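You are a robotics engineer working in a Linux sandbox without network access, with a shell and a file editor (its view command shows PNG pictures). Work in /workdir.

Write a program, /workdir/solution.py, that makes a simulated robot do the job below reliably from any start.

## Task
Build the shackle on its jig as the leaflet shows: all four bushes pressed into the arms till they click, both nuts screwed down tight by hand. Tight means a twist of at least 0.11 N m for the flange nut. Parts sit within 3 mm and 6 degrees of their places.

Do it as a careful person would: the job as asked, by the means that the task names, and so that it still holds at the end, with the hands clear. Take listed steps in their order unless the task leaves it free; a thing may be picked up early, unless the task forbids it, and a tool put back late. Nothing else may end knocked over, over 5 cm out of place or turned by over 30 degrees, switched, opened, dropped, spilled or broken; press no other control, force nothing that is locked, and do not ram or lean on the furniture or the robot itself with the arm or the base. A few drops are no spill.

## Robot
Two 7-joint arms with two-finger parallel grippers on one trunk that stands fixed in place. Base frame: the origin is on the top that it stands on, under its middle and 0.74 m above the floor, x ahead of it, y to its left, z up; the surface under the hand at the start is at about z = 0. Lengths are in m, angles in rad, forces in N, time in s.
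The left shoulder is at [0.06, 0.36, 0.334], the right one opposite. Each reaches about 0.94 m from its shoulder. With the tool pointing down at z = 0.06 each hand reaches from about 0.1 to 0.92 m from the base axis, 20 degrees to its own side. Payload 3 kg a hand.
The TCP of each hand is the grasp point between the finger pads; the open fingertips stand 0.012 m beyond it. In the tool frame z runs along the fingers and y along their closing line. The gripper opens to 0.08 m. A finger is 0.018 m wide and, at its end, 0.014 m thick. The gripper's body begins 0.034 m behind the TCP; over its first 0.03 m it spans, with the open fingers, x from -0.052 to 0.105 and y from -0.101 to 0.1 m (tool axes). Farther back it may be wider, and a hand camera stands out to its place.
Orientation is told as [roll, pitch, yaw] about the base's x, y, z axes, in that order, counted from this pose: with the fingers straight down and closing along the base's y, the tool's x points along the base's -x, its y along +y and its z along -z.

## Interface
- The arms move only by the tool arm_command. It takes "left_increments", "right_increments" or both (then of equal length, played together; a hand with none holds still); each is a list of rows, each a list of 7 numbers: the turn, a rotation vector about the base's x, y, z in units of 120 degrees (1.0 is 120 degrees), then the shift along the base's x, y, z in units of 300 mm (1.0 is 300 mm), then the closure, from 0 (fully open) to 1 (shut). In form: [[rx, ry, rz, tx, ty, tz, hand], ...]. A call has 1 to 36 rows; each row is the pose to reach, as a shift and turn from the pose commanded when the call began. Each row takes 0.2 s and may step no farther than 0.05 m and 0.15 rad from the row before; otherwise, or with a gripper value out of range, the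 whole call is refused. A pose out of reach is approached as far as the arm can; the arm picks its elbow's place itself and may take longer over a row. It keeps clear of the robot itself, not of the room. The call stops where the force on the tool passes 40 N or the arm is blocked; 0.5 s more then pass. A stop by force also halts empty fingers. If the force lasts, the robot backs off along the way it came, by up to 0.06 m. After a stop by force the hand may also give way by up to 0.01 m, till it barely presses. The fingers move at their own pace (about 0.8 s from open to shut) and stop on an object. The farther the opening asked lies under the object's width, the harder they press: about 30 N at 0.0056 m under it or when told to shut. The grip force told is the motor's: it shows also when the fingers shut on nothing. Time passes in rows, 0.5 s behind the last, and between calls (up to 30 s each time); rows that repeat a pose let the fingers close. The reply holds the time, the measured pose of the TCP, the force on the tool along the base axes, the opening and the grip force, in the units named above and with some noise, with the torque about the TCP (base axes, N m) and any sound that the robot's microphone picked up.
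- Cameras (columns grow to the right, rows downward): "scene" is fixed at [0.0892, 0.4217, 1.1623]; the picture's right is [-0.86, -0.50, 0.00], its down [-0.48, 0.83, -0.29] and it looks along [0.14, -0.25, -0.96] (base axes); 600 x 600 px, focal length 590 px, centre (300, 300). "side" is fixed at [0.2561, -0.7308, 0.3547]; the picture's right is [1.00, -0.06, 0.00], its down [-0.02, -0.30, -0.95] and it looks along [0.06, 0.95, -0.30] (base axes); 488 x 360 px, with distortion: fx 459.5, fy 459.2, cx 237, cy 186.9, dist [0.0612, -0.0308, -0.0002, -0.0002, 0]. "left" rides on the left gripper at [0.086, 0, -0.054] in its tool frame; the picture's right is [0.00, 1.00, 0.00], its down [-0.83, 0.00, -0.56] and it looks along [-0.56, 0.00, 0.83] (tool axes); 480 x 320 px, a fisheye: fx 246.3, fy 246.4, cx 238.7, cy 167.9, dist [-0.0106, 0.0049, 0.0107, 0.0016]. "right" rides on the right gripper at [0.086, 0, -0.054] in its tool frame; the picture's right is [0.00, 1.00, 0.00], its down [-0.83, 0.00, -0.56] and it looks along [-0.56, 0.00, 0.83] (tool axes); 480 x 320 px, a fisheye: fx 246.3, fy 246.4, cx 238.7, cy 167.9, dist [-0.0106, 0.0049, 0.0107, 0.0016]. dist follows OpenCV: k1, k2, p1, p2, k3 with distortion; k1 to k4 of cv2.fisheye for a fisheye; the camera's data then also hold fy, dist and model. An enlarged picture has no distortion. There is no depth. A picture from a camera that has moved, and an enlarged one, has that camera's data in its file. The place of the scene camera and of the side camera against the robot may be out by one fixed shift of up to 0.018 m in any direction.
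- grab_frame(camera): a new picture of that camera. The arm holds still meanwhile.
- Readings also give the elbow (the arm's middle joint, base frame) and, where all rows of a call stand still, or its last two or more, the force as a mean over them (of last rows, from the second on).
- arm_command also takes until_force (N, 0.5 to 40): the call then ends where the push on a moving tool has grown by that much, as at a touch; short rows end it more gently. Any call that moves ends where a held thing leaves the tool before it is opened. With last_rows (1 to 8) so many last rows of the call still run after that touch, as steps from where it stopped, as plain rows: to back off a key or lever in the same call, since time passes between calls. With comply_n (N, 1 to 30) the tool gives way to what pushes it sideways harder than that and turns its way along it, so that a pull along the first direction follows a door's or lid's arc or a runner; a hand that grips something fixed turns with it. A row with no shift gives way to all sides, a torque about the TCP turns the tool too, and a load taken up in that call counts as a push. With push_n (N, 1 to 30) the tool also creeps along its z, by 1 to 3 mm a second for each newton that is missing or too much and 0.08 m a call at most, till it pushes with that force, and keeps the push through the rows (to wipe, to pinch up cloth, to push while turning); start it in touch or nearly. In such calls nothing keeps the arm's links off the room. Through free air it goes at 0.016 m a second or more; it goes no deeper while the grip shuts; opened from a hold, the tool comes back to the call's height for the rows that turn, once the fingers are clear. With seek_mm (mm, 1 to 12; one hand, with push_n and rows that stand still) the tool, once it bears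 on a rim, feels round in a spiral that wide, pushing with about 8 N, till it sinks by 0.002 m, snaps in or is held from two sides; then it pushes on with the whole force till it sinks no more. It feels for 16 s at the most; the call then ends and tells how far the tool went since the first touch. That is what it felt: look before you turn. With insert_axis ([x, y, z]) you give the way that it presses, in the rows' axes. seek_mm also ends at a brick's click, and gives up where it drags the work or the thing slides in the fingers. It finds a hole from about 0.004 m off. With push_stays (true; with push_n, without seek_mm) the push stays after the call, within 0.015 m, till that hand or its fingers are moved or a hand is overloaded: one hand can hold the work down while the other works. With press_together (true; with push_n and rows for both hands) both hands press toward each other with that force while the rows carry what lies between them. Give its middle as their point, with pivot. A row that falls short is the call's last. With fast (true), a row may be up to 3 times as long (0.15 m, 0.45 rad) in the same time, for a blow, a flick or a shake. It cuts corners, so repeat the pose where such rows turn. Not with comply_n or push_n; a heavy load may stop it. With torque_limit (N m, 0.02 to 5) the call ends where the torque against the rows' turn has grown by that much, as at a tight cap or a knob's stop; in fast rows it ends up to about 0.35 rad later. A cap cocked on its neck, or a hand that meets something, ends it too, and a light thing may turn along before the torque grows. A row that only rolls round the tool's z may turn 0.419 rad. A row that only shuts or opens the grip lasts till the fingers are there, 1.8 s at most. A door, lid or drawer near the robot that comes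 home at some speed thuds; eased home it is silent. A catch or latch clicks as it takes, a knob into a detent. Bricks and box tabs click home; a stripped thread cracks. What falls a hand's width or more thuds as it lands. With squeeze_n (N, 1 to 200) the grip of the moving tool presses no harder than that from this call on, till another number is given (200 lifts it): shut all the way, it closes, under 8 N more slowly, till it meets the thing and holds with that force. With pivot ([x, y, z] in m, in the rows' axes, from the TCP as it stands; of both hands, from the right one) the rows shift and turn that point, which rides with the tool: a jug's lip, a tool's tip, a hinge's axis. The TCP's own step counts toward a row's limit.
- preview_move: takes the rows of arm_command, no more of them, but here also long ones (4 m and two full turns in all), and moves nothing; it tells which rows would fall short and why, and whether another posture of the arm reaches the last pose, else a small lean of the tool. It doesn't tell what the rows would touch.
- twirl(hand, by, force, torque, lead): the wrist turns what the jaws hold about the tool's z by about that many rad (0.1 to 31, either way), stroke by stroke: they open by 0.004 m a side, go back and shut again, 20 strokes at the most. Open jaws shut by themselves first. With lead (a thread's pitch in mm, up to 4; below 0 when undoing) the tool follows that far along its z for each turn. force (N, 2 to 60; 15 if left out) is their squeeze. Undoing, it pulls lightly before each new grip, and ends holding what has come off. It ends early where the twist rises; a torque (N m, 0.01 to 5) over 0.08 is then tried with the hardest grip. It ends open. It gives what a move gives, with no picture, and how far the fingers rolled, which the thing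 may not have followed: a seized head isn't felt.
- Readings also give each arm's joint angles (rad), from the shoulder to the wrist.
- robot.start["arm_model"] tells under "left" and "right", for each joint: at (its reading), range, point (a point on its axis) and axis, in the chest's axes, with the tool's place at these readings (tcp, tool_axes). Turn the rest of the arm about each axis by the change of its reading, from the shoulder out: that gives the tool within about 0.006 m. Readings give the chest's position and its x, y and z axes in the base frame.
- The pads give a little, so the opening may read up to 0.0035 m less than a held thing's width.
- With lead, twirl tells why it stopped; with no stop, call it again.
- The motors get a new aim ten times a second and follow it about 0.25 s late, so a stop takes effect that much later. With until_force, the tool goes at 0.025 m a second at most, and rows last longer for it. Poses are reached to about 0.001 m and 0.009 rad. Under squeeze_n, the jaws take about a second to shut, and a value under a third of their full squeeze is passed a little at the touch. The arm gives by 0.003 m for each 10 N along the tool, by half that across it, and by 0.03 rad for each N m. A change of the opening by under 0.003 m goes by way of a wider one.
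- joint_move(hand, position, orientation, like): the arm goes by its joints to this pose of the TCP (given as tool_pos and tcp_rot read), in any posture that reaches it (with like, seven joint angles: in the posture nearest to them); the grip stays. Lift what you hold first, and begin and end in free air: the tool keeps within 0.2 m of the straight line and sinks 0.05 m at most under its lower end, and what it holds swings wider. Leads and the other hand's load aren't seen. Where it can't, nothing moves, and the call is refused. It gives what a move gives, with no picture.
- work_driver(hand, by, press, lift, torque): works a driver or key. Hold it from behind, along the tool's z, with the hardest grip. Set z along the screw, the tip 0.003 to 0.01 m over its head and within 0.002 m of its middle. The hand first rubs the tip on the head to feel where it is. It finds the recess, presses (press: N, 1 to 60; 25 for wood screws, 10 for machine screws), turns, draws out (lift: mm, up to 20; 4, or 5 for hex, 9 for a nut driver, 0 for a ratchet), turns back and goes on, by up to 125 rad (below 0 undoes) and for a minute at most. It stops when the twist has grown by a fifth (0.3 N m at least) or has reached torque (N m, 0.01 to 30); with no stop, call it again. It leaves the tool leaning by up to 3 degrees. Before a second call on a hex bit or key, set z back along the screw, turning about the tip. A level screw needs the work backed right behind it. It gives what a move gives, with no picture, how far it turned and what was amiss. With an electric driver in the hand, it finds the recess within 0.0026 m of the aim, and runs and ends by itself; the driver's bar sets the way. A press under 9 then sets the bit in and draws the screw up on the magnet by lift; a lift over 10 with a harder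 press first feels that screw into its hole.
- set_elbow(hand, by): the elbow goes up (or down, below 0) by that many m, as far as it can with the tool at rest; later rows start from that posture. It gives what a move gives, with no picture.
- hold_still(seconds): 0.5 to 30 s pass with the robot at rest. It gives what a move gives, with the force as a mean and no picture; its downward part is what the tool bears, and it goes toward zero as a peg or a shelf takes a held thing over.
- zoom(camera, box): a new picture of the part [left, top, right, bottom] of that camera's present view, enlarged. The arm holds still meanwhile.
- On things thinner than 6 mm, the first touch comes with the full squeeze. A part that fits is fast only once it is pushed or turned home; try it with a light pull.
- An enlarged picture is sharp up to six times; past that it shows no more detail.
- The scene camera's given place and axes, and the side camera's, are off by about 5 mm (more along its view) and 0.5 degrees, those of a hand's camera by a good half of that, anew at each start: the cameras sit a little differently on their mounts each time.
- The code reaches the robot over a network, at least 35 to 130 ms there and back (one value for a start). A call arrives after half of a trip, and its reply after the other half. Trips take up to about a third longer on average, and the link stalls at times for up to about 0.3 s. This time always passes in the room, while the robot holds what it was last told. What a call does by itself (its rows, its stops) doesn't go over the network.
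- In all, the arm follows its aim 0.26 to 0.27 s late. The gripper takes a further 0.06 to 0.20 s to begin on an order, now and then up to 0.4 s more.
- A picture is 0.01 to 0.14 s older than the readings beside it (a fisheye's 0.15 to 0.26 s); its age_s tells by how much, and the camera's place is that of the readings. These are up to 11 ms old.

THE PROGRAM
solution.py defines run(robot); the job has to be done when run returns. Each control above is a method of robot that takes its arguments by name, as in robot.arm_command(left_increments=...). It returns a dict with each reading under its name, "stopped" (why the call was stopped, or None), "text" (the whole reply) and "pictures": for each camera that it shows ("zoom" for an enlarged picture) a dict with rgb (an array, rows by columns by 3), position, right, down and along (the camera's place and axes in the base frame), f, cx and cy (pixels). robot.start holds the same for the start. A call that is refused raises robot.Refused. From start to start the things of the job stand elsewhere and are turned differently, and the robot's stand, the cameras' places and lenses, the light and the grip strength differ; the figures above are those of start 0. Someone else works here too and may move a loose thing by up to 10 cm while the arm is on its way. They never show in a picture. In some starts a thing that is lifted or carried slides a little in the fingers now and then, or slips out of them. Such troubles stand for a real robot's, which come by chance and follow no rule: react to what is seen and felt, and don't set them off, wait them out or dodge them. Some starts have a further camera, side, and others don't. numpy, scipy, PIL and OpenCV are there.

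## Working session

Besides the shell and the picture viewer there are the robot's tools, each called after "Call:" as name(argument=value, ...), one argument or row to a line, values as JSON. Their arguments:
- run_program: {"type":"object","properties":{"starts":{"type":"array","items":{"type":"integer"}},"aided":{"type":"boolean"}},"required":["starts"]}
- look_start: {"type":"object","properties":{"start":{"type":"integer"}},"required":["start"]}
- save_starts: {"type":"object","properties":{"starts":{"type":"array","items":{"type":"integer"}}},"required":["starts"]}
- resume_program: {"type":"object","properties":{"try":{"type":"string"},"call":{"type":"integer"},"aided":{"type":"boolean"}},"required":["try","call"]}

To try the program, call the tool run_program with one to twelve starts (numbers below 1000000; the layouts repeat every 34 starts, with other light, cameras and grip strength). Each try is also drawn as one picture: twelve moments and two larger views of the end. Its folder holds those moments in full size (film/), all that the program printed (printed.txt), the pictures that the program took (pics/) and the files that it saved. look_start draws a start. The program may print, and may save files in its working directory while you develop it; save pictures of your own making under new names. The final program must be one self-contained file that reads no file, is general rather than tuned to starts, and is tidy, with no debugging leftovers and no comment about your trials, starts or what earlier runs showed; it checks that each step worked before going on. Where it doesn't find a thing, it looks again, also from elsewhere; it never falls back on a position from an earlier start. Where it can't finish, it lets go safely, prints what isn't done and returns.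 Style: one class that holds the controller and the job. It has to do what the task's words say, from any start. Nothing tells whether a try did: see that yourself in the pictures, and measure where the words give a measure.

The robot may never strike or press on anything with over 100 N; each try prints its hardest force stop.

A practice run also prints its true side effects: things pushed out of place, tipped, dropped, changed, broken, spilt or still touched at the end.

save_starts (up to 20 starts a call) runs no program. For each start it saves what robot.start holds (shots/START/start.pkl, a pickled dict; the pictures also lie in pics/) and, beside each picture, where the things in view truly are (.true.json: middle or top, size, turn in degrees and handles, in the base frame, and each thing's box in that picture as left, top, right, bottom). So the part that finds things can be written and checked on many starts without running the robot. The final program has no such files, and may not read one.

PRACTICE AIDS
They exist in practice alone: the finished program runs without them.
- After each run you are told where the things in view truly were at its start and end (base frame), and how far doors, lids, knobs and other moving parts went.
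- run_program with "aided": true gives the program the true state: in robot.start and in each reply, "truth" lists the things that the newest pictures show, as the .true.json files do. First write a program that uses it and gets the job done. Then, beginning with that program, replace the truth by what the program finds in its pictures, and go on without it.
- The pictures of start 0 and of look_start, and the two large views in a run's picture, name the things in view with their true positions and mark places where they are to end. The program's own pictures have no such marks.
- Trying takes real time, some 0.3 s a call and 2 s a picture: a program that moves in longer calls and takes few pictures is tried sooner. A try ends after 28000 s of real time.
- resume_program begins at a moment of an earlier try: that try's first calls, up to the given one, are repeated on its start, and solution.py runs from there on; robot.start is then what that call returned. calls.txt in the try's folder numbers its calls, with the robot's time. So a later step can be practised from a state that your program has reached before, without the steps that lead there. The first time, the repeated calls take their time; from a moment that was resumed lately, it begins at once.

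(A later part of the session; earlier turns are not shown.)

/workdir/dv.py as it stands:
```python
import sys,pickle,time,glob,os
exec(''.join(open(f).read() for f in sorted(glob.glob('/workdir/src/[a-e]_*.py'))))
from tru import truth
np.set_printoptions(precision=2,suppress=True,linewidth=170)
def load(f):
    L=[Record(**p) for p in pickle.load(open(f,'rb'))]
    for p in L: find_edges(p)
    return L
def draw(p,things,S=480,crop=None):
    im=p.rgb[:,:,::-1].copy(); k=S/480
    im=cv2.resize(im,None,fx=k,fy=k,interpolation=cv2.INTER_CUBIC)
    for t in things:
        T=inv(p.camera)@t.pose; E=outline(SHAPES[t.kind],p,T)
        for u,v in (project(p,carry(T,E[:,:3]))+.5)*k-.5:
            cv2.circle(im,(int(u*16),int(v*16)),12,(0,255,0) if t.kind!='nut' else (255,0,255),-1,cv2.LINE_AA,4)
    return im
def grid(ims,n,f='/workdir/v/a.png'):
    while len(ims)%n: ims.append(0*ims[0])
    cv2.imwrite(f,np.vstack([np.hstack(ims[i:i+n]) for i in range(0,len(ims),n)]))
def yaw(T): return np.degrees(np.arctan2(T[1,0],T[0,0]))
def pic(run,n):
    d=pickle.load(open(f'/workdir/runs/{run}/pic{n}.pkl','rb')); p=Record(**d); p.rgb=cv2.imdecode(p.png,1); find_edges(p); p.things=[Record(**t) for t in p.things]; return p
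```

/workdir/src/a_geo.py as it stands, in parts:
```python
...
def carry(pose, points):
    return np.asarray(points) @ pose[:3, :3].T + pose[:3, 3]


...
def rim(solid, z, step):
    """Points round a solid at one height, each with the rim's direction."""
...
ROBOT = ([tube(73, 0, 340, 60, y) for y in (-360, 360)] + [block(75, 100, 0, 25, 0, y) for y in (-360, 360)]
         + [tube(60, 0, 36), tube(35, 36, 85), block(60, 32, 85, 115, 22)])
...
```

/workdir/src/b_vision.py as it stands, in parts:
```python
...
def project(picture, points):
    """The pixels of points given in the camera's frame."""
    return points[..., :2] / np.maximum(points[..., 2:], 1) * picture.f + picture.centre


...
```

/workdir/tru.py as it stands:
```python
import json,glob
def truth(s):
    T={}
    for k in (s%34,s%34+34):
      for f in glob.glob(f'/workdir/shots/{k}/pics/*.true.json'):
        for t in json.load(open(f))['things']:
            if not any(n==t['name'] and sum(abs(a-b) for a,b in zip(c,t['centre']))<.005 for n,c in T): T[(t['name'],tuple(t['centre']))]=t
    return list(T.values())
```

Call:
resume_program(
  try="012_start8",
  call=90,
)

```text
start 8: the program crashed; ended at 135 s after 4 calls; force stops 0; side effects: none; picture: runs/018_start8/film.png
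truly, at the start (base frame, m): shackle arm middle [0.352, 0.507, 0.027], turned -80.0 degrees; shackle arm middle [0.442, -0.03, 0.027], turned -87.0 degrees; shackle bolt middle [0.192, 0.238, 0.046], turned -108.0 degrees; shackle bolt middle [0.156, 0.123, 0.046], turned -14.0 degrees; twin spacer middle [0.397, 0.172, 0.011], turned 87.0 degrees; flanged bush middle [0.202, 0.582, 0.022], turned -59.0 degrees; flanged bush middle [0.187, 0.504, 0.022], turned -89.0 degrees; flanged bush middle [0.171, -0.057, 0.01], turned -107.0 degrees; flanged bush middle [0.308, -0.146, 0.022], turned 60.0 degrees; flange nut middle [0.38, 0.317, 0.007], turned 49.0 degrees; flange nut middle [0.221, 0.036, 0.007], turned -19.0 degrees; leaflet middle [0.625, 0.235, 0.133], turned -87.0 degrees; bolt kit board middle [0.281, 0.494, 0.01], turned -80.0 degrees; spacer kit board middle [0.37, -0.033, 0.01], turned -87.0 degrees
truly, at the end (base frame, m): shackle arm middle [0.352, 0.507, 0.027], turned -80.0 degrees; shackle arm middle [0.442, -0.03, 0.027], turned -87.0 degrees; shackle bolt middle [0.192, 0.238, 0.046], turned -108.0 degrees; shackle bolt middle [0.156, 0.123, 0.046], turned -14.0 degrees; twin spacer middle [0.397, 0.172, 0.011], turned 87.0 degrees; flanged bush middle [0.202, 0.582, 0.022], turned -59.0 degrees; flanged bush middle [0.187, 0.504, 0.022], turned -89.0 degrees; flanged bush middle [0.171, -0.057, 0.01], turned -107.0 degrees; flanged bush middle [0.308, -0.146, 0.022], turned 60.0 degrees; flange nut middle [0.38, 0.317, 0.007], turned 49.0 degrees; flange nut middle [0.221, 0.036, 0.007], turned -19.0 degrees; bolt kit board middle [0.281, 0.494, 0.01], turned -80.0 degrees
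Traceback (most recent call last):
  File "solution.py", line 1290, in run
    b.travel(h,o.pose); b.look(h,(45,0,90),110); say(COUNT[0])
    ~~~~~~~~^^^^^^^^^^
  File "solution.py", line 856, in travel
    self.cross(hand, goal)
    ~~~~~~~~~~^^^^^^^^^^^^
  File "solution.py", line 863, in cross
    raise RuntimeError(f'the {hand} hand was held up on its way')
RuntimeError: the right hand was held up on its way
```

```bash
cd /workdir && cat runs/018_start8/log.txt | cut -c1-400; cat > p4.py <<'E'
from dv import *
ims=[]
for f in sorted(glob.glob('runs/018_start8/pic*.pkl')):
    p=pic('018_start8',f.split('pic')[-1][:-4]); print(p.camera[:3,3])
    im=p.rgb[:,:,::-1].copy(); im=(255*(im/255)**.6).astype('u1'); T=inv(p.camera)
    for so in ROBOT[4:]:
        for z in (so.low,so.high):
            for u,v in project(p,carry(T,rim(so,z,5)[:,:3])): cv2.circle(im,(int(u),int(v)),1,(0,255,0),-1)
    ims.append(im)
grid(ims,3)
E
python p4.py
```

```text
Traceback (most recent call last):
  File "/workdir/p4.py", line 10, in <module>
    grid(ims,3)
    ~~~~^^^^^^^
  File "/workdir/dv.py", line 19, in grid
    cv2.imwrite(f,np.vstack([np.hstack(ims[i:i+n]) for i in range(0,len(ims),n)]))
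                  ~~~~~~~~~^^^^^^^^^^^^^^^^^^^^^^^^^^^^^^^^^^^^^^^^^^^^^^^^^^^^^^
ValueError: need at least one array to concatenate
```

View /workdir/v/a.png

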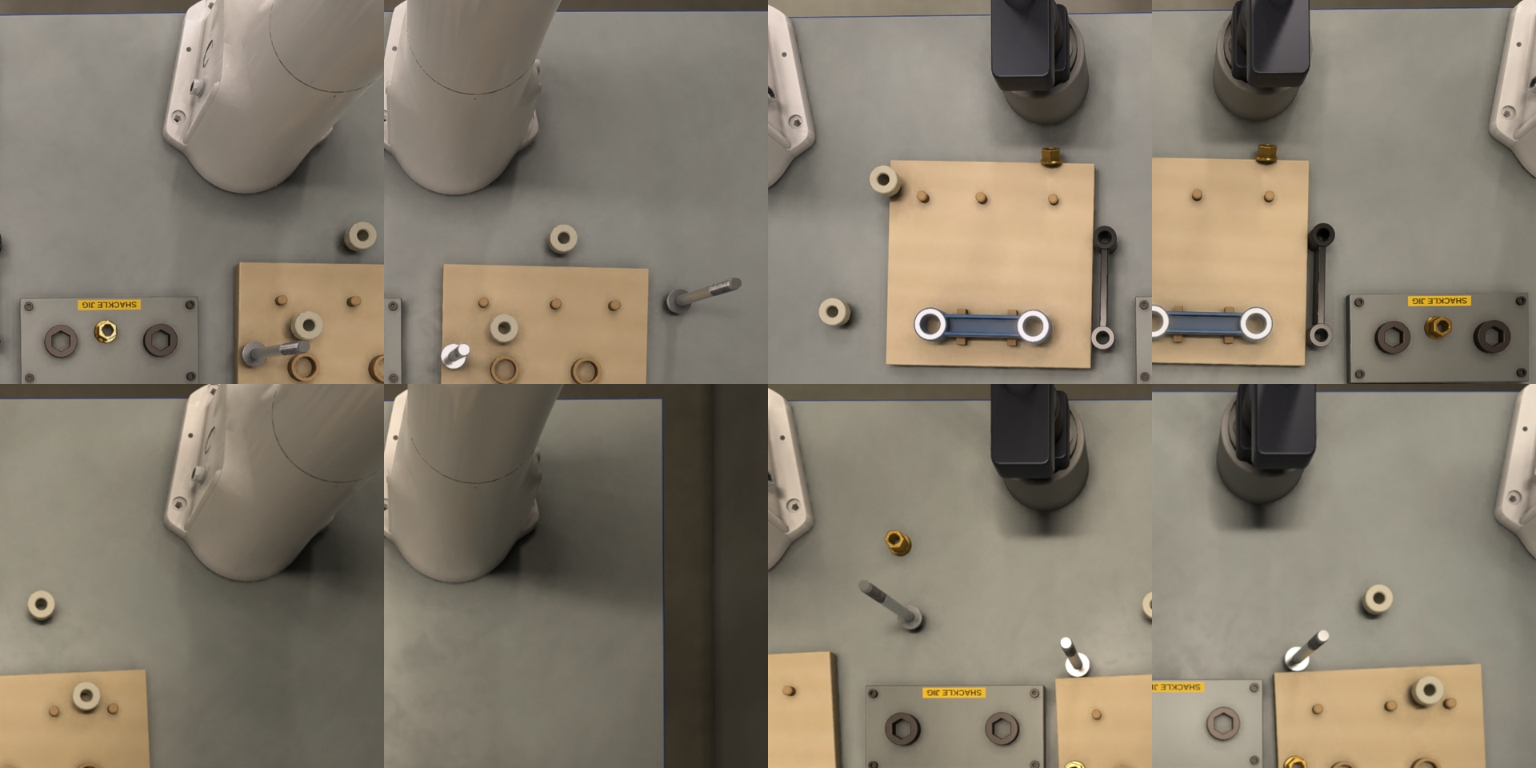

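```bash
cd /workdir && ls && wc -l src/*
```

```text
__pycache__
cal.npy
cal_left.npy
dv.py
eng0.py
fitjig.py
fitparts.py
lib0.py
mk.sh
mo0.py
mont.py
mos.py
mt.py
near.pkl
p1.py
p2.py
p3.py
p4.py
pics
resume.pkl
resume.txt
runs
sh.py
shots
solution.py
src
start0
t1.py
t2.py
t3.py
t4.py
t5.py
t6.py
t7.py
t8.py
tab.py
tru.py
v
z_probe_old.py
z_run_main.py
  288 src/a_geo.py
  337 src/b_vision.py
  242 src/c_motion.py
  130 src/d_look.py
  219 src/e_job.py
   67 src/z_dev.py
    7 src/z_run.py
 1290 total
```

```bash
cd /workdir && cat src/a_geo.py
```

```text
"""Builds the shackle on its jig, with the hand cameras and the sense of force.

Lengths are in mm, angles in rad. A pose is a 4 x 4 matrix, in the base frame unless told otherwise.
"""
from heapq import merge
from itertools import islice, product, tee
from operator import attrgetter
from types import SimpleNamespace as Record

import cv2
import numpy as np
from numpy import pi, radians
from numpy.linalg import inv, norm
from scipy.optimize import least_squares
from scipy.spatial import cKDTree
from scipy.spatial.transform import Rotation


# ---------------------------------------------------------------- poses

def frame(axes=np.eye(3), origin=(0, 0, 0)):
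    pose = np.eye(4)
    pose[:3, :3], pose[:3, 3] = axes, origin
    return pose


def shift(x=0, y=0, z=0):
    return frame(origin=(x, y, z))


def turn(axis, angle):
    i, j = {'x': (1, 2), 'y': (2, 0), 'z': (0, 1)}[axis]
    pose = np.eye(4)
    pose[i, i] = pose[j, j] = np.cos(angle)
    pose[j, i], pose[i, j] = np.sin(angle), -np.sin(angle)
    return pose


def nudge(step):
    """The pose of a shift and a rotation vector."""
    return frame(Rotation.from_rotvec(step[3:]).as_matrix(), step[:3])


def difference(start, end):
    """The shift and the rotation vector from one pose to another, along the base's axes."""
    return end[:3, 3] - start[:3, 3], Rotation.from_matrix(end[:3, :3] @ start[:3, :3].T).as_rotvec()


def carry(pose, points):
    return np.asarray(points) @ pose[:3, :3].T + pose[:3, 3]


def apart(first, second):
    """How far two poses differ, with a turn of 0.01 rad counted as 1 mm."""
    way, spin = difference(first, second)
    return norm(way) + 100 * norm(spin)


def lean(pose):
    """The angle between a pose's z and straight up."""
    return np.arccos(np.clip(pose[2, 2], -1, 1))


# ---------------------------------------------------------------- shapes

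def tube(radius, low, high, x=0, y=0, hole=False):
    return Record(sides=0, x=x, y=y, a=radius, b=radius, low=low, high=high, hole=hole)


def hexagon(flats, low, high, x=0, hole=False):
    return Record(sides=6, x=x, y=0, a=flats / 2, b=flats / 2, low=low, high=high, hole=hole)


def block(half_x, half_y, low, high, x=0, y=0):
    return Record(sides=4, x=x, y=y, a=half_x, b=half_y, low=low, high=high, hole=False)


def distance(solids, points):
    """How far each point lies outside the solids at least; below zero inside them."""
    x, y, z = points[..., 0], points[..., 1], points[..., 2]
    result = np.full(x.shape, 1e3, x.dtype)
    for solid in solids:
        u, v = np.abs(x - solid.x), np.abs(y - solid.y)
        if solid.sides == 4:
            across = np.maximum(u - solid.a, v - solid.b)
        elif solid.sides == 6:
            across = np.maximum(u, 0.5 * u + 0.866 * v) - solid.a
        else:
            across = np.sqrt(u * u + v * v) - solid.a
        if solid.hole:
            result = np.maximum(result, -np.maximum(across, np.maximum(solid.low - z, z - solid.high - 1) - 1))
        else:
            result = np.minimum(result, np.maximum(across, np.maximum(solid.low - z, z - solid.high)))
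    return result


def line(start, end, step):
    """Points along a line, each with the line's direction."""
    start, way = np.array(start, float), np.subtract(end, start)
    count = max(1, round(norm(way) / step))
    return np.c_[start + np.outer((np.arange(count) + 0.5) / count, way), np.tile(way / norm(way), (count, 1))]


def corners(solid):
    if solid.sides == 4:
        return np.array([(1, 1), (-1, 1), (-1, -1), (1, -1)]) * (solid.a, solid.b) + (solid.x, solid.y)
    angles = pi / 6 + pi / 3 * np.arange(solid.sides)
    return np.c_[np.cos(angles), np.sin(angles)] * solid.a / 0.866 + (solid.x, solid.y)


def rim(solid, z, step):
    """Points round a solid at one height, each with the rim's direction."""
    if solid.sides:
        ends = corners(solid)
        return np.vstack([line((*ends[i - 1], z), (*ends[i], z), step) for i in range(solid.sides)])
    angles = np.linspace(0, 2 * pi, max(8, round(2 * pi * solid.a / step)), endpoint=False)
    cos, sin = np.cos(angles), np.sin(angles)
    return np.c_[solid.x + solid.a * cos, solid.y + solid.a * sin, z + 0 * cos, -sin, cos, 0 * cos]


def skin(solids, step):
    """Points all over the surface of the solids."""
    points = []
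    for solid in (each for each in solids if not each.hole):
        for z in np.linspace(solid.low, solid.high, 2 + int((solid.high - solid.low) / step)):
            points += [rim(solid, z, step)[:, :3], [(*corner, z) for corner in corners(solid)] or np.zeros((0, 3))]
        xs, ys = (np.linspace(-half, half, 3 + 2 * int(half / step / 2))[1:-1] for half in (solid.a, solid.b))
        faces = np.array(list(product(xs + solid.x, ys + solid.y, (solid.low, solid.high))))
        points.append(faces[distance([solid], faces) < 0.1])
    points = np.vstack(points)
    return points[distance(solids, points) > -0.5]


def shape(solids, step, marks=()):
    """A thing's model: its solids (holes last), the edges that pictures show, and points on its surface."""
    edges = [rim(mark, mark.high, step) for mark in marks]
    for solid in solids:
        edges += [rim(solid, z, step) for z in (solid.low, solid.high)]
        edges += [line((*corner, solid.low), (*corner, solid.high), step) for corner in corners(solid)]
    edges = np.vstack(edges)
    return Record(solids=solids, marks=marks, step=step, edges=edges[distance(solids, edges[:, :3]) > -0.3],
                  skin=skin(solids, 3 * step))


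HALF_SPAN = 55.6
ENDS = (-HALF_SPAN, HALF_SPAN)
PLATE = 12
SOCKET_TOP = 19.85
BOLT_LENGTH = 91.6
BOARD = [block(115, 115, 0, PLATE)] + [block(20, 7, PLATE, 20, 71, y) for y in (-27, 27)]
PEG_ROW = (-70, 8.5, 73.5)
SHAPES = {
    'bolt': shape([hexagon(19.3, 0, 8.4), tube(13.6, 8.4, 10.6), tube(6, 10.6, 88), tube(5, 88, BOLT_LENGTH)], 1.2),
    'bush': shape([tube(10, 0, 12.6), tube(15.1, 12.6, 19.6), tube(6.5, 0, 19.6, hole=True)], 1.2),
    'nut': shape([tube(13.1, 0, 2.6), hexagon(19, 2.6, 13), tube(6.5, 0, 13, hole=True)], 1.2),
    'arm': shape([block(45, 10.9, 0.5, 13.7)] + [tube(17, 0, 14.2, x) for x in ENDS]
                 + [tube(10.5, 0, 14.2, x, hole=True) for x in ENDS], 1.8),
    'spacer': shape([block(45, 4.2, 5, 17)] + [tube(12.6, 0, 22, x) for x in ENDS]
                    + [tube(7.3, 0, 22, x, hole=True) for x in ENDS], 1.8),
    'jig': shape([block(100, 49.6, 0, PLATE)] + [tube(18.1, PLATE, SOCKET_TOP, x) for x in ENDS]
                 + [hexagon(20.35, PLATE + 1, SOCKET_TOP, x, hole=True) for x in ENDS], 2.2,
                 [tube(2.66, PLATE, 14.7, x, y) for x, y in product((-90.95, 90.95), (-40.45, 40.45))]
                 + [block(35.2, 5.48, PLATE, 12.1, 0, 41.33)]),
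    'spacer board': shape(BOARD + [tube(5.8, PLATE, 20, -72, -y) for y in PEG_ROW], 2.5),
    'bolt board': shape(BOARD + [tube(5.8, PLATE, 20, -72, y) for y in PEG_ROW]
                        + [tube(16.5, PLATE, 20, 0, y) for y in (-44, 44)]
                        + [tube(11.5, PLATE + 1, 20, 0, y, hole=True) for y in (-44, 44)], 2.5),
    'leaflet': shape([block(210, 150, -3, 0, y=150)], 5),
}
ROBOT = ([tube(73, 0, 340, 60, y) for y in (-360, 360)] + [block(75, 100, 0, 25, 0, y) for y in (-360, 360)]
         + [tube(60, 0, 36), tube(35, 36, 85), block(60, 32, 85, 115, 22)])
KEEP_OUT = [tube(radius, low, high, 60, y) for y in (-360, 360) for radius, low, high in ((100, 45, 105), (88, 105, 340))]
ROBOT_SKIN = skin(ROBOT + KEEP_OUT, 12)

DOWN = turn('y', pi)
CAMERA_TILT = -0.597
MOUNT = shift(86, 0, -54) @ turn('y', CAMERA_TILT) @ turn('z', pi / 2)
PAD_HALF, PAD_END = 9, 12.5
HAND_BODY = [block(21, 103, -50, -34), block(26, 103, -75, -50), block(32, 103, -114, -75),
             block(11, 16, -82, -46, -41), block(18, 14, -83, -49, 89.5), block(16, 14, -100, -77, 44),
             block(8, 14, -90, -70, 68), tube(46, -165, -112), block(25, 50, -162, -112, 0, 49),
             tube(60, -267, -165)]
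HAND_SKIN = skin(HAND_BODY, 18)


def fingers(width):
    """The solids of the fingers at an opening, in the tool's frame."""
    layers = ((PAD_HALF, 7.5, -7, PAD_END), (10.5, 11, -22, -7), (10.5, 14, -34, -22))
    return [block(half, thick, low, high, 0, side * (width / 2 + thick))
            for side in (-1, 1) for half, thick, low, high in layers]


def hand_room(pose, opening, things, points):
    """How much more room than it needs a hand has among the things and points."""
    floor = (HAND_SKIN @ pose[2, :3]).min() + pose[2, 3]
    if floor < 4:
        return floor - 4
    local = carry(inv(pose), points[points[:, 2] > min(floor, pose[2, 3] - 30) - 25])
    local = local[(np.abs(local - (25, 0, -125)) < (115, 130, 170)).all(1)].astype('f4')
    tips = carry(pose, list(product((-PAD_HALF, PAD_HALF), np.outer((-1, 1), opening / 2 + np.array((0, 7, 15))).ravel(),
                                    (PAD_END,))))
    near = [thing for thing in things if norm(thing.pose[:2, 3] - pose[:2, 3]) < 200 and pose[2, 3] < 150]
    return min(floor - 4, distance(HAND_BODY, local).min(initial=30) - 4,
               2 * distance(fingers(opening), local).min(initial=30) - 2, 8 * gaps(tips, near).min() - 6)


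def tool(point, yaw=0, pitch=0):
    """A tool pose; a pitch over zero puts the camera on the upper side."""
    return shift(*point) @ turn('z', yaw) @ turn('y', pitch) @ DOWN


def viewpoint(point, yaw, pitch, reach):
    """The tool pose whose camera has a point in the middle of its picture, that far away."""
    pose = tool((0, 0, 0), yaw, pitch)
    return shift(*(np.array(point) - carry(pose @ MOUNT, (0, 0, reach)))) @ pose



def gaps(points, things):
    """How far each point lies from the table and from the things."""
    return np.min([points[:, 2]] + [distance(SHAPES[thing.kind].solids, carry(inv(thing.pose), points))
                                    for thing in things], 0)


def middle(kind):
    return np.array((0, 0, SHAPES[kind].skin[:, 2].max() / 2))


# ---------------------------------------------------------------- grips

def spins(count):
    return [turn('z', 2 * pi * i / count) for i in range(count)]


def symmetries(kind):
    """The moves that leave a part as it is."""
    if kind in ('arm', 'spacer'):
        flip = shift(*middle(kind)) @ turn('x', pi) @ shift(*-middle(kind))
        return [spin @ side for spin in spins(2) for side in (np.eye(4), flip)]
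    return spins(12 if kind == 'bush' else 6)


def holds(kind, width, point, axes=np.eye(4), round_faces=False, cost=0, depths=(7, 9, 10.5), asides=(0, -5, 5)):
    """Tool poses in a part's frame, pitched all round, whose pads meet the part at a point.

    The point lies at one of the depths beyond the pads' middle and at one of the asides from it.
    """
    found = []
    for pitch, depth, aside in product(range(-180, 180, 10), depths, asides):
        pose = shift(*point) @ axes @ turn('y', radians(pitch)) @ DOWN @ shift(aside, 0, -depth)
        local = carry(inv(pose), SHAPES[kind].skin)
        if distance(fingers(width + 1), local).min() > 0.3 and distance(HAND_BODY, local).min() > 3:
            found.append(Record(pose=pose, width=width, round_faces=round_faces,
                                cost=cost + 0.12 * abs(aside) + 0.04 * (depth - depths[0]) ** 2))
    return found


def bar_holds(kind, width, depths):
    """Holds on a link: on its bar, near the middle or farther out, and on the two faces of an eye."""
    level = middle(kind)[2]
    return [hold for side in (-1, 1) for hold in
            holds(kind, width, (9 * side, 0, level), depths=depths, asides=(0,))
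            + holds(kind, width, (28 * side, 0, level), cost=0.4, depths=depths, asides=(0,))
            + holds(kind, 2 * level, (59 * side, 0, level), turn('x', pi / 2), cost=0.4, depths=(3,), asides=(0,))
            if (hold.pose[2, 2] if hold.width == width else -hold.pose[1, 2]) < -0.5]


HOLDS = {
    'bolt': [hold for height, cost in ((62, 0), (48, 0.2), (72, 0.4))
             for hold in holds('bolt', 12, (0, 0, height), round_faces=True, cost=cost, depths=(3, 7, 10), asides=(0,))],
    'bush': (holds('bush', 30.2, (0, 0, 16.1), round_faces=True)
             + holds('bush', 20, (0, 0, 5.5), round_faces=True, cost=0.1)),
    'nut': (holds('nut', 19, (0, 0, 9), turn('z', pi / 2))
            + holds('nut', 26.2, (0, 0, 1.3), round_faces=True, cost=0.8, depths=(5, 8, 10))),
    'arm': bar_holds('arm', 21.8, (7, 10)),
    'spacer': bar_holds('spacer', 8.4, (5, 8)),
}


def grips(kind, pose):
    """All holds on a part at a pose, from each of its sides; those of one family differ by a symmetry alone."""
    x, y = pose[2, :2] if abs(pose[2, 2]) < 0.99 else (1, 0)
    flats = symmetries(kind)
    rounds = [turn('z', np.arctan2(y, x)) @ spin for spin in spins(12)]
    return [Record(grasp=side @ hold.pose, width=hold.width, cost=hold.cost,
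                   family=(number, i % (12 // len(flats)) * hold.round_faces))
            for number, hold in enumerate(HOLDS[kind]) for i, side in enumerate(rounds if hold.round_faces else flats)]
```

```bash
cd /workdir && cat src/c_motion.py
```

```text
SIDES = {'left': 1, 'right': -1}
OTHER = {'left': 'right', 'right': 'left'}
OPEN, SLACK = 80, 10
PECKS = [(0, 0)] * 2 + [(radius * np.cos(a), radius * np.sin(a)) for radius in (0.9, 1.8) for a in np.arange(5) * 0.8 * pi + radius]
COST = attrgetter('cost')


class ShackleBuilder:
    """Controls the robot and does the job. A step that fails raises RuntimeError."""

    def __init__(self, robot):
        self.robot = robot
        self.now = robot.start
        self.heard = ''
        self.moved = False
        self.lens = {hand: robot.start['pictures'][hand] for hand in SIDES}
        self.links = {hand: {key: np.array(value) for key, value in robot.start['arm_model'][hand].items()}
                      for hand in SIDES}
        self.chest = 1000 * np.array(robot.start['chest position'])
        self.mount = {hand: MOUNT for hand in SIDES}
        self.aim = {hand: self.pose(hand) for hand in SIDES}
        self.landings = {hand: 1 for hand in SIDES}
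        self.opening = {hand: OPEN for hand in SIDES}
        self.held = {hand: None for hand in SIDES}
        self.things = []
        self.built = []
        self.jig = np.eye(4)

    # ------------------------------------------------------------ readings

    def call(self, control, **arguments):
        try:
            self.now = getattr(self.robot, control)(**arguments)
        except self.robot.Refused as refusal:
            raise RuntimeError(f'{control} was refused: {refusal}') from refusal
        self.heard += self.now['text']
        self.moved = control != 'hold_still'

    def pose(self, hand):
        axes = Rotation.from_euler('xyz', self.now[hand + '_tcp_rot']).as_matrix()
        return frame(axes, 1000 * np.array(self.now[hand + '_tool_pos'])) @ DOWN

    def joints(self, hand):
        return np.array(self.now[hand + '_joint angles'])

    def width(self, hand):
        return 1000 * self.now[hand + '_gripper_width']

    def force(self, hand):
        return np.array(self.now[hand + '_ft_force'])

    # ------------------------------------------------------------ kinematics and clearance

    def chain(self, hand, angles):
        """For rows of joint angles: a point on each joint's axis, these axes, and the tool's pose."""
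        links, count = self.links[hand], len(angles)
        axes, origin = np.tile(np.eye(3), (count, 1, 1)), np.tile(self.chest, (count, 1))
        points, spindles = np.zeros((2, count, 7, 3))
        for i, (point, axis) in enumerate(zip(1000 * links['point'], links['axis'])):
            points[:, i], spindles[:, i] = axes @ point + origin, axes @ axis
            axes = axes @ Rotation.from_rotvec(np.outer(angles[:, i] - links['at'][i], axis)).as_matrix()
            origin = points[:, i] - axes @ point
        poses = np.tile(np.eye(4), (count, 1, 1))
        poses[:, :3, :3], poses[:, :3, 3] = axes @ links['tool_axes'].T, axes @ (1000 * links['tcp']) + origin
        return points, spindles, poses

    def postures(self, hand, goals, angles=None, rounds=36):
        """Joint angles for tool poses, with the elbow up, and how strained each is (inf if out of reach)."""
        goals, links = np.array(goals), self.links[hand]
        low, high = (links['range'] + (0.08, -0.08)).T
        if angles is None:
            wrists = goals[:, :3, 3] - 200 * goals[:, :3, 2] - 1000 * links['point'][0]
            angles = np.tile([0, 0.1, 0, 2.2, 0, 0.7, 0], (len(goals), 1))
            angles[:, 0] = np.arctan2(wrists[:, 1], wrists[:, 0]) * links['axis'][0][2]
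            _, spindles, poses = self.chain(hand, angles)
            rest = poses[:, :3, :3].transpose(0, 2, 1) @ goals[:, :3, :3]
            roll = np.arctan2(rest[:, 1, 0] - rest[:, 0, 1], rest[:, 0, 0] + rest[:, 1, 1])
            roll *= np.sign(spindles[0, 6] @ poses[0, :3, 2])
            middle = (low[6] + high[6]) / 2
            angles[:, 6] = (roll - middle + pi) % (2 * pi) - pi + middle
        for count in range(rounds):
            points, spindles, poses = self.chain(hand, angles)
            twist = Rotation.from_matrix(goals[:, :3, :3] @ poses[:, :3, :3].transpose(0, 2, 1)).as_rotvec()
            error = np.c_[goals[:, :3, 3] - poses[:, :3, 3], 200 * twist][..., None]
            effect = np.concatenate([np.cross(spindles, poses[:, None, :3, 3] - points), 200 * spindles], 2)
            pull = (-0.2 * angles * (0, 0, 1, 0, 0.1, 0, 0) * (count < rounds - 10))[..., None]
            for _ in range(2):
                jacobian = effect.transpose(0, 2, 1)
                step = pull + effect @ np.linalg.solve(jacobian @ effect + 200 * np.eye(6), error - jacobian @ pull)
                step = step[..., 0]
                effect = effect * ~((angles >= high) & (step > 0) | (angles <= low) & (step < 0))[..., None]
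            angles = np.clip(angles + step / np.maximum(1, np.abs(step).max(1, keepdims=True) / 0.4), low, high)
        margin = np.minimum(angles - low, high - angles)
        strain = (np.maximum(0, 1 - margin / (0.3, 0.2, 0.3, 0.2, 0.3, 0.3, 0.4)) ** 2).sum(1)
        strain += np.abs(angles[:, 2]) + 0.2 * np.abs(angles[:, 4]) + 3 * np.maximum(0, 0.9 - angles[:, 3])
        return angles, np.where(norm(error, axis=(1, 2)) < 0.5, strain, np.inf)

    def obstacles(self, *without):
        """The things that stand on the table, and points all over them and the robot's stand."""
        things = [thing for thing in self.things if not any(thing is each for each in (*without, *self.held.values()))]
        return things, np.vstack([ROBOT_SKIN] + [carry(thing.pose, SHAPES[thing.kind].skin) for thing in things])

    def arm_gap(self, hand, angles, points):
        """The room between the wrist and forearm at rows of joint angles and the table or the points."""
        joints = self.chain(hand, np.atleast_2d(angles))[0]
        balls = np.vstack([joints[:, 4] + part * (joints[:, 3] - joints[:, 4]) for part in (0, 0.25, 0.5)])
        points = points[points[:, 2] > balls[:, 2].min() - 110]
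        return min(balls[:, 2].min(), *(norm(points - ball, axis=1).min(initial=200) for ball in balls)) - 85

    def stances(self, hand, offers, obstacles, back=100):
        """Of offers of a tool pose, an opening and a cost: those that the hand can take and leave, cheapest first."""
        offers = sorted((Record(**{**vars(offer), 'hand': hand, 'cost': offer.cost + np.arccos(-0.9999 * offer.pose[2, 2])})
                         for offer in offers), key=COST)
        waiting = []
        while offers:
            batch, offers = offers[:36], offers[36:]
            rooms = [hand_room(offer.pose, offer.opening, *obstacles) for offer in batch]
            batch = [(offer, room) for offer, room in zip(batch, rooms) if room > 0]
            if batch:
                poses = [offer.pose @ shift(z=-way) for offer, _ in batch for way in (0, back)]
                angles, strains = self.postures(hand, poses)
                for (offer, room), row, strain in zip(batch, angles[::2], strains.reshape(-1, 2).max(1)):
                    offer.angles, offer.cost = row, offer.cost + strain + max(0, 1 - room / 8)
                    waiting += [offer] * bool(strain < 3)
                waiting.sort(key=COST)
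            while waiting and (not offers or waiting[0].cost < offers[0].cost + 0.5):
                offer = waiting.pop(0)
                ways = [offer.pose @ shift(z=-back * part) for part in (0.2, 0.5, 1)]
                ways += [shift(z=up) @ offer.pose for up in (20, 45)]
                if (self.arm_gap(hand, offer.angles, obstacles[1]) > 0
                        and all(hand_room(pose, offer.opening, *obstacles) > 0 for pose in ways)):
                    yield offer

    def best_stance(self, hands, offers, obstacles, back=100):
        return next(merge(*(self.stances(hand, offers, obstacles, back) for hand in hands), key=COST), None)

    # ------------------------------------------------------------ moves

    def play(self, hand, poses, **options):
        """One call through the poses; tells whether nothing stopped the hand.

        The arm lands a little beside its aim, anew with each move, so the aim is reckoned from the
        commands and drawn to the readings only slowly.
        """
        start, aim, closure = self.aim[hand], poses[-1], 1 - self.opening[hand] / OPEN
        rows = [np.r_[spin / radians(120), way / 300, closure].tolist()
                for way, spin in (difference(start, pose) for pose in poses)]
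        self.call('arm_command', **{hand + '_increments': rows}, **options)
        here, (way, spin) = self.pose(hand), difference(start, aim)
        through = not self.now['stopped'] and not any('out of reach' in key for key in self.now)
        if not through:
            aim = shift(*way * (way @ (here - aim)[:3, 3]) / (way @ way + 1e-9)) @ aim
        miss, twist = difference(aim, here)
        free = norm(self.force(hand)) < 4
        if norm(miss) > (2 if free else 6) or norm(twist) > 0.025:
            self.reckon_anew(hand)
            return through
        gains = [0, 0]
        if free and through and norm(way) > 3:
            self.landings[hand] = min(5, self.landings[hand] + 1)
            gains = [1 / self.landings[hand], 0.3 * (norm(spin) > 0.03)]
        self.aim[hand] = frame(Rotation.from_rotvec(gains[1] * twist).as_matrix() @ aim[:3, :3], aim[:3, 3] + gains[0] * miss)
        return through

    def reckon_anew(self, hand):
        self.aim[hand], self.landings[hand] = self.pose(hand), 1

    def glide(self, hand, path, pace=46, rest=0, **options):
        """Goes through poses in straight lines; tells whether nothing stopped the hand."""
        poses = [self.aim[hand]]
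        for goal in path:
            start = poses[-1]
            way, spin = difference(start, goal)
            count = int(np.ceil(max(norm(way) / pace, norm(spin) / 0.125)))
            for part in np.arange(1, count + 1) / count:
                poses.append(frame(Rotation.from_rotvec(part * spin).as_matrix() @ start[:3, :3],
                                   start[:3, 3] + part * way))
        poses = (poses[1:] or poses) + [poses[-1]] * rest
        while poses:
            count = 1
            while count < min(36, len(poses)) and norm(difference(self.aim[hand], poses[count])[1]) < 2.9:
                count += 1
            if not self.play(hand, poses[:count], **options):
                return False
            poses = poses[count:]
            if poses and norm(difference(self.aim[hand], poses[0])[0]) > 49:
                poses.insert(0, shift(*0.5 * (self.aim[hand] - poses[0])[:3, 3]) @ poses[0])
        return True

    def settle(self, hand, goal):
        """Sees that the hand has come to a pose."""
        for _ in range(4):
            if apart(self.aim[hand], goal) < 0.7:
                return
            self.glide(hand, [goal], pace=15, rest=1)
        if apart(self.pose(hand), goal) > 4:
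            raise RuntimeError(f'the {hand} hand does not get to its place')

    def set_opening(self, hand, opening):
        self.opening[hand] = opening
        self.play(hand, [self.aim[hand]] * 2)

    def route(self, hand, goal):
        """Poses that lead to the goal clear of all things: straight, or up, across by the joints and down."""
        things, points = self.obstacles()
        points = np.vstack([points, carry(self.pose(OTHER[hand]), HAND_SKIN)])
        start, held = self.aim[hand], self.held[hand]
        angles, strain = self.postures(hand, [goal])
        if np.isinf(strain[0]):
            raise RuntimeError(f'the {hand} hand cannot reach there')
        load = carry(inv(held.grasp), SHAPES[held.kind].skin[::5]) if held else np.zeros((1, 3))
        for height in range(0, 460, 30):
            ends = [shift(z=max(0, height - pose[2, 3])) @ pose for pose in (start, goal)]
            first, last = self.postures(hand, ends, np.array([self.joints(hand), angles[0]]), 12)[0]
            sweep = np.linspace(first, last, 3 + int(np.abs(last - first).max() / 0.08))
            path = self.chain(hand, sweep)[2]
            path[:, 2, 3] = np.maximum(path[:, 2, 3], height)
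            path[0], path[-1] = ends
            margin = min(18, apart(start, goal) / 10)
            if all(gaps(carry(pose, load), things).min() > 1.5 * margin
                   and hand_room(pose, self.opening[hand] + margin, things, points) > margin
                   for pose in path[1:-1]) and self.arm_gap(hand, sweep[1:-1:3], points) > 0:
                return [path[0], *path[3:-2:3], path[-1], goal]
        raise RuntimeError(f'the {hand} hand finds no free way')

    def travel(self, hand, goal):
        """Takes a hand to a pose in free air, with the other one out of its way."""
        other = OTHER[hand]
        if not self.held[other] and SIDES[other] * self.pose(other)[1, 3] < min(560, 520 - SIDES[hand] * goal[1, 3]):
            self.park(other)
        self.cross(hand, goal)
        self.settle(hand, goal)

    def cross(self, hand, goal):
        for _ in range(2):
            if self.glide(hand, self.route(hand, goal), rest=2):
                return
        raise RuntimeError(f'the {hand} hand was held up on its way')

    def park(self, hand):
        self.cross(hand, tool((260, 660 * SIDES[hand], 380), 0.6 * SIDES[hand]))
```

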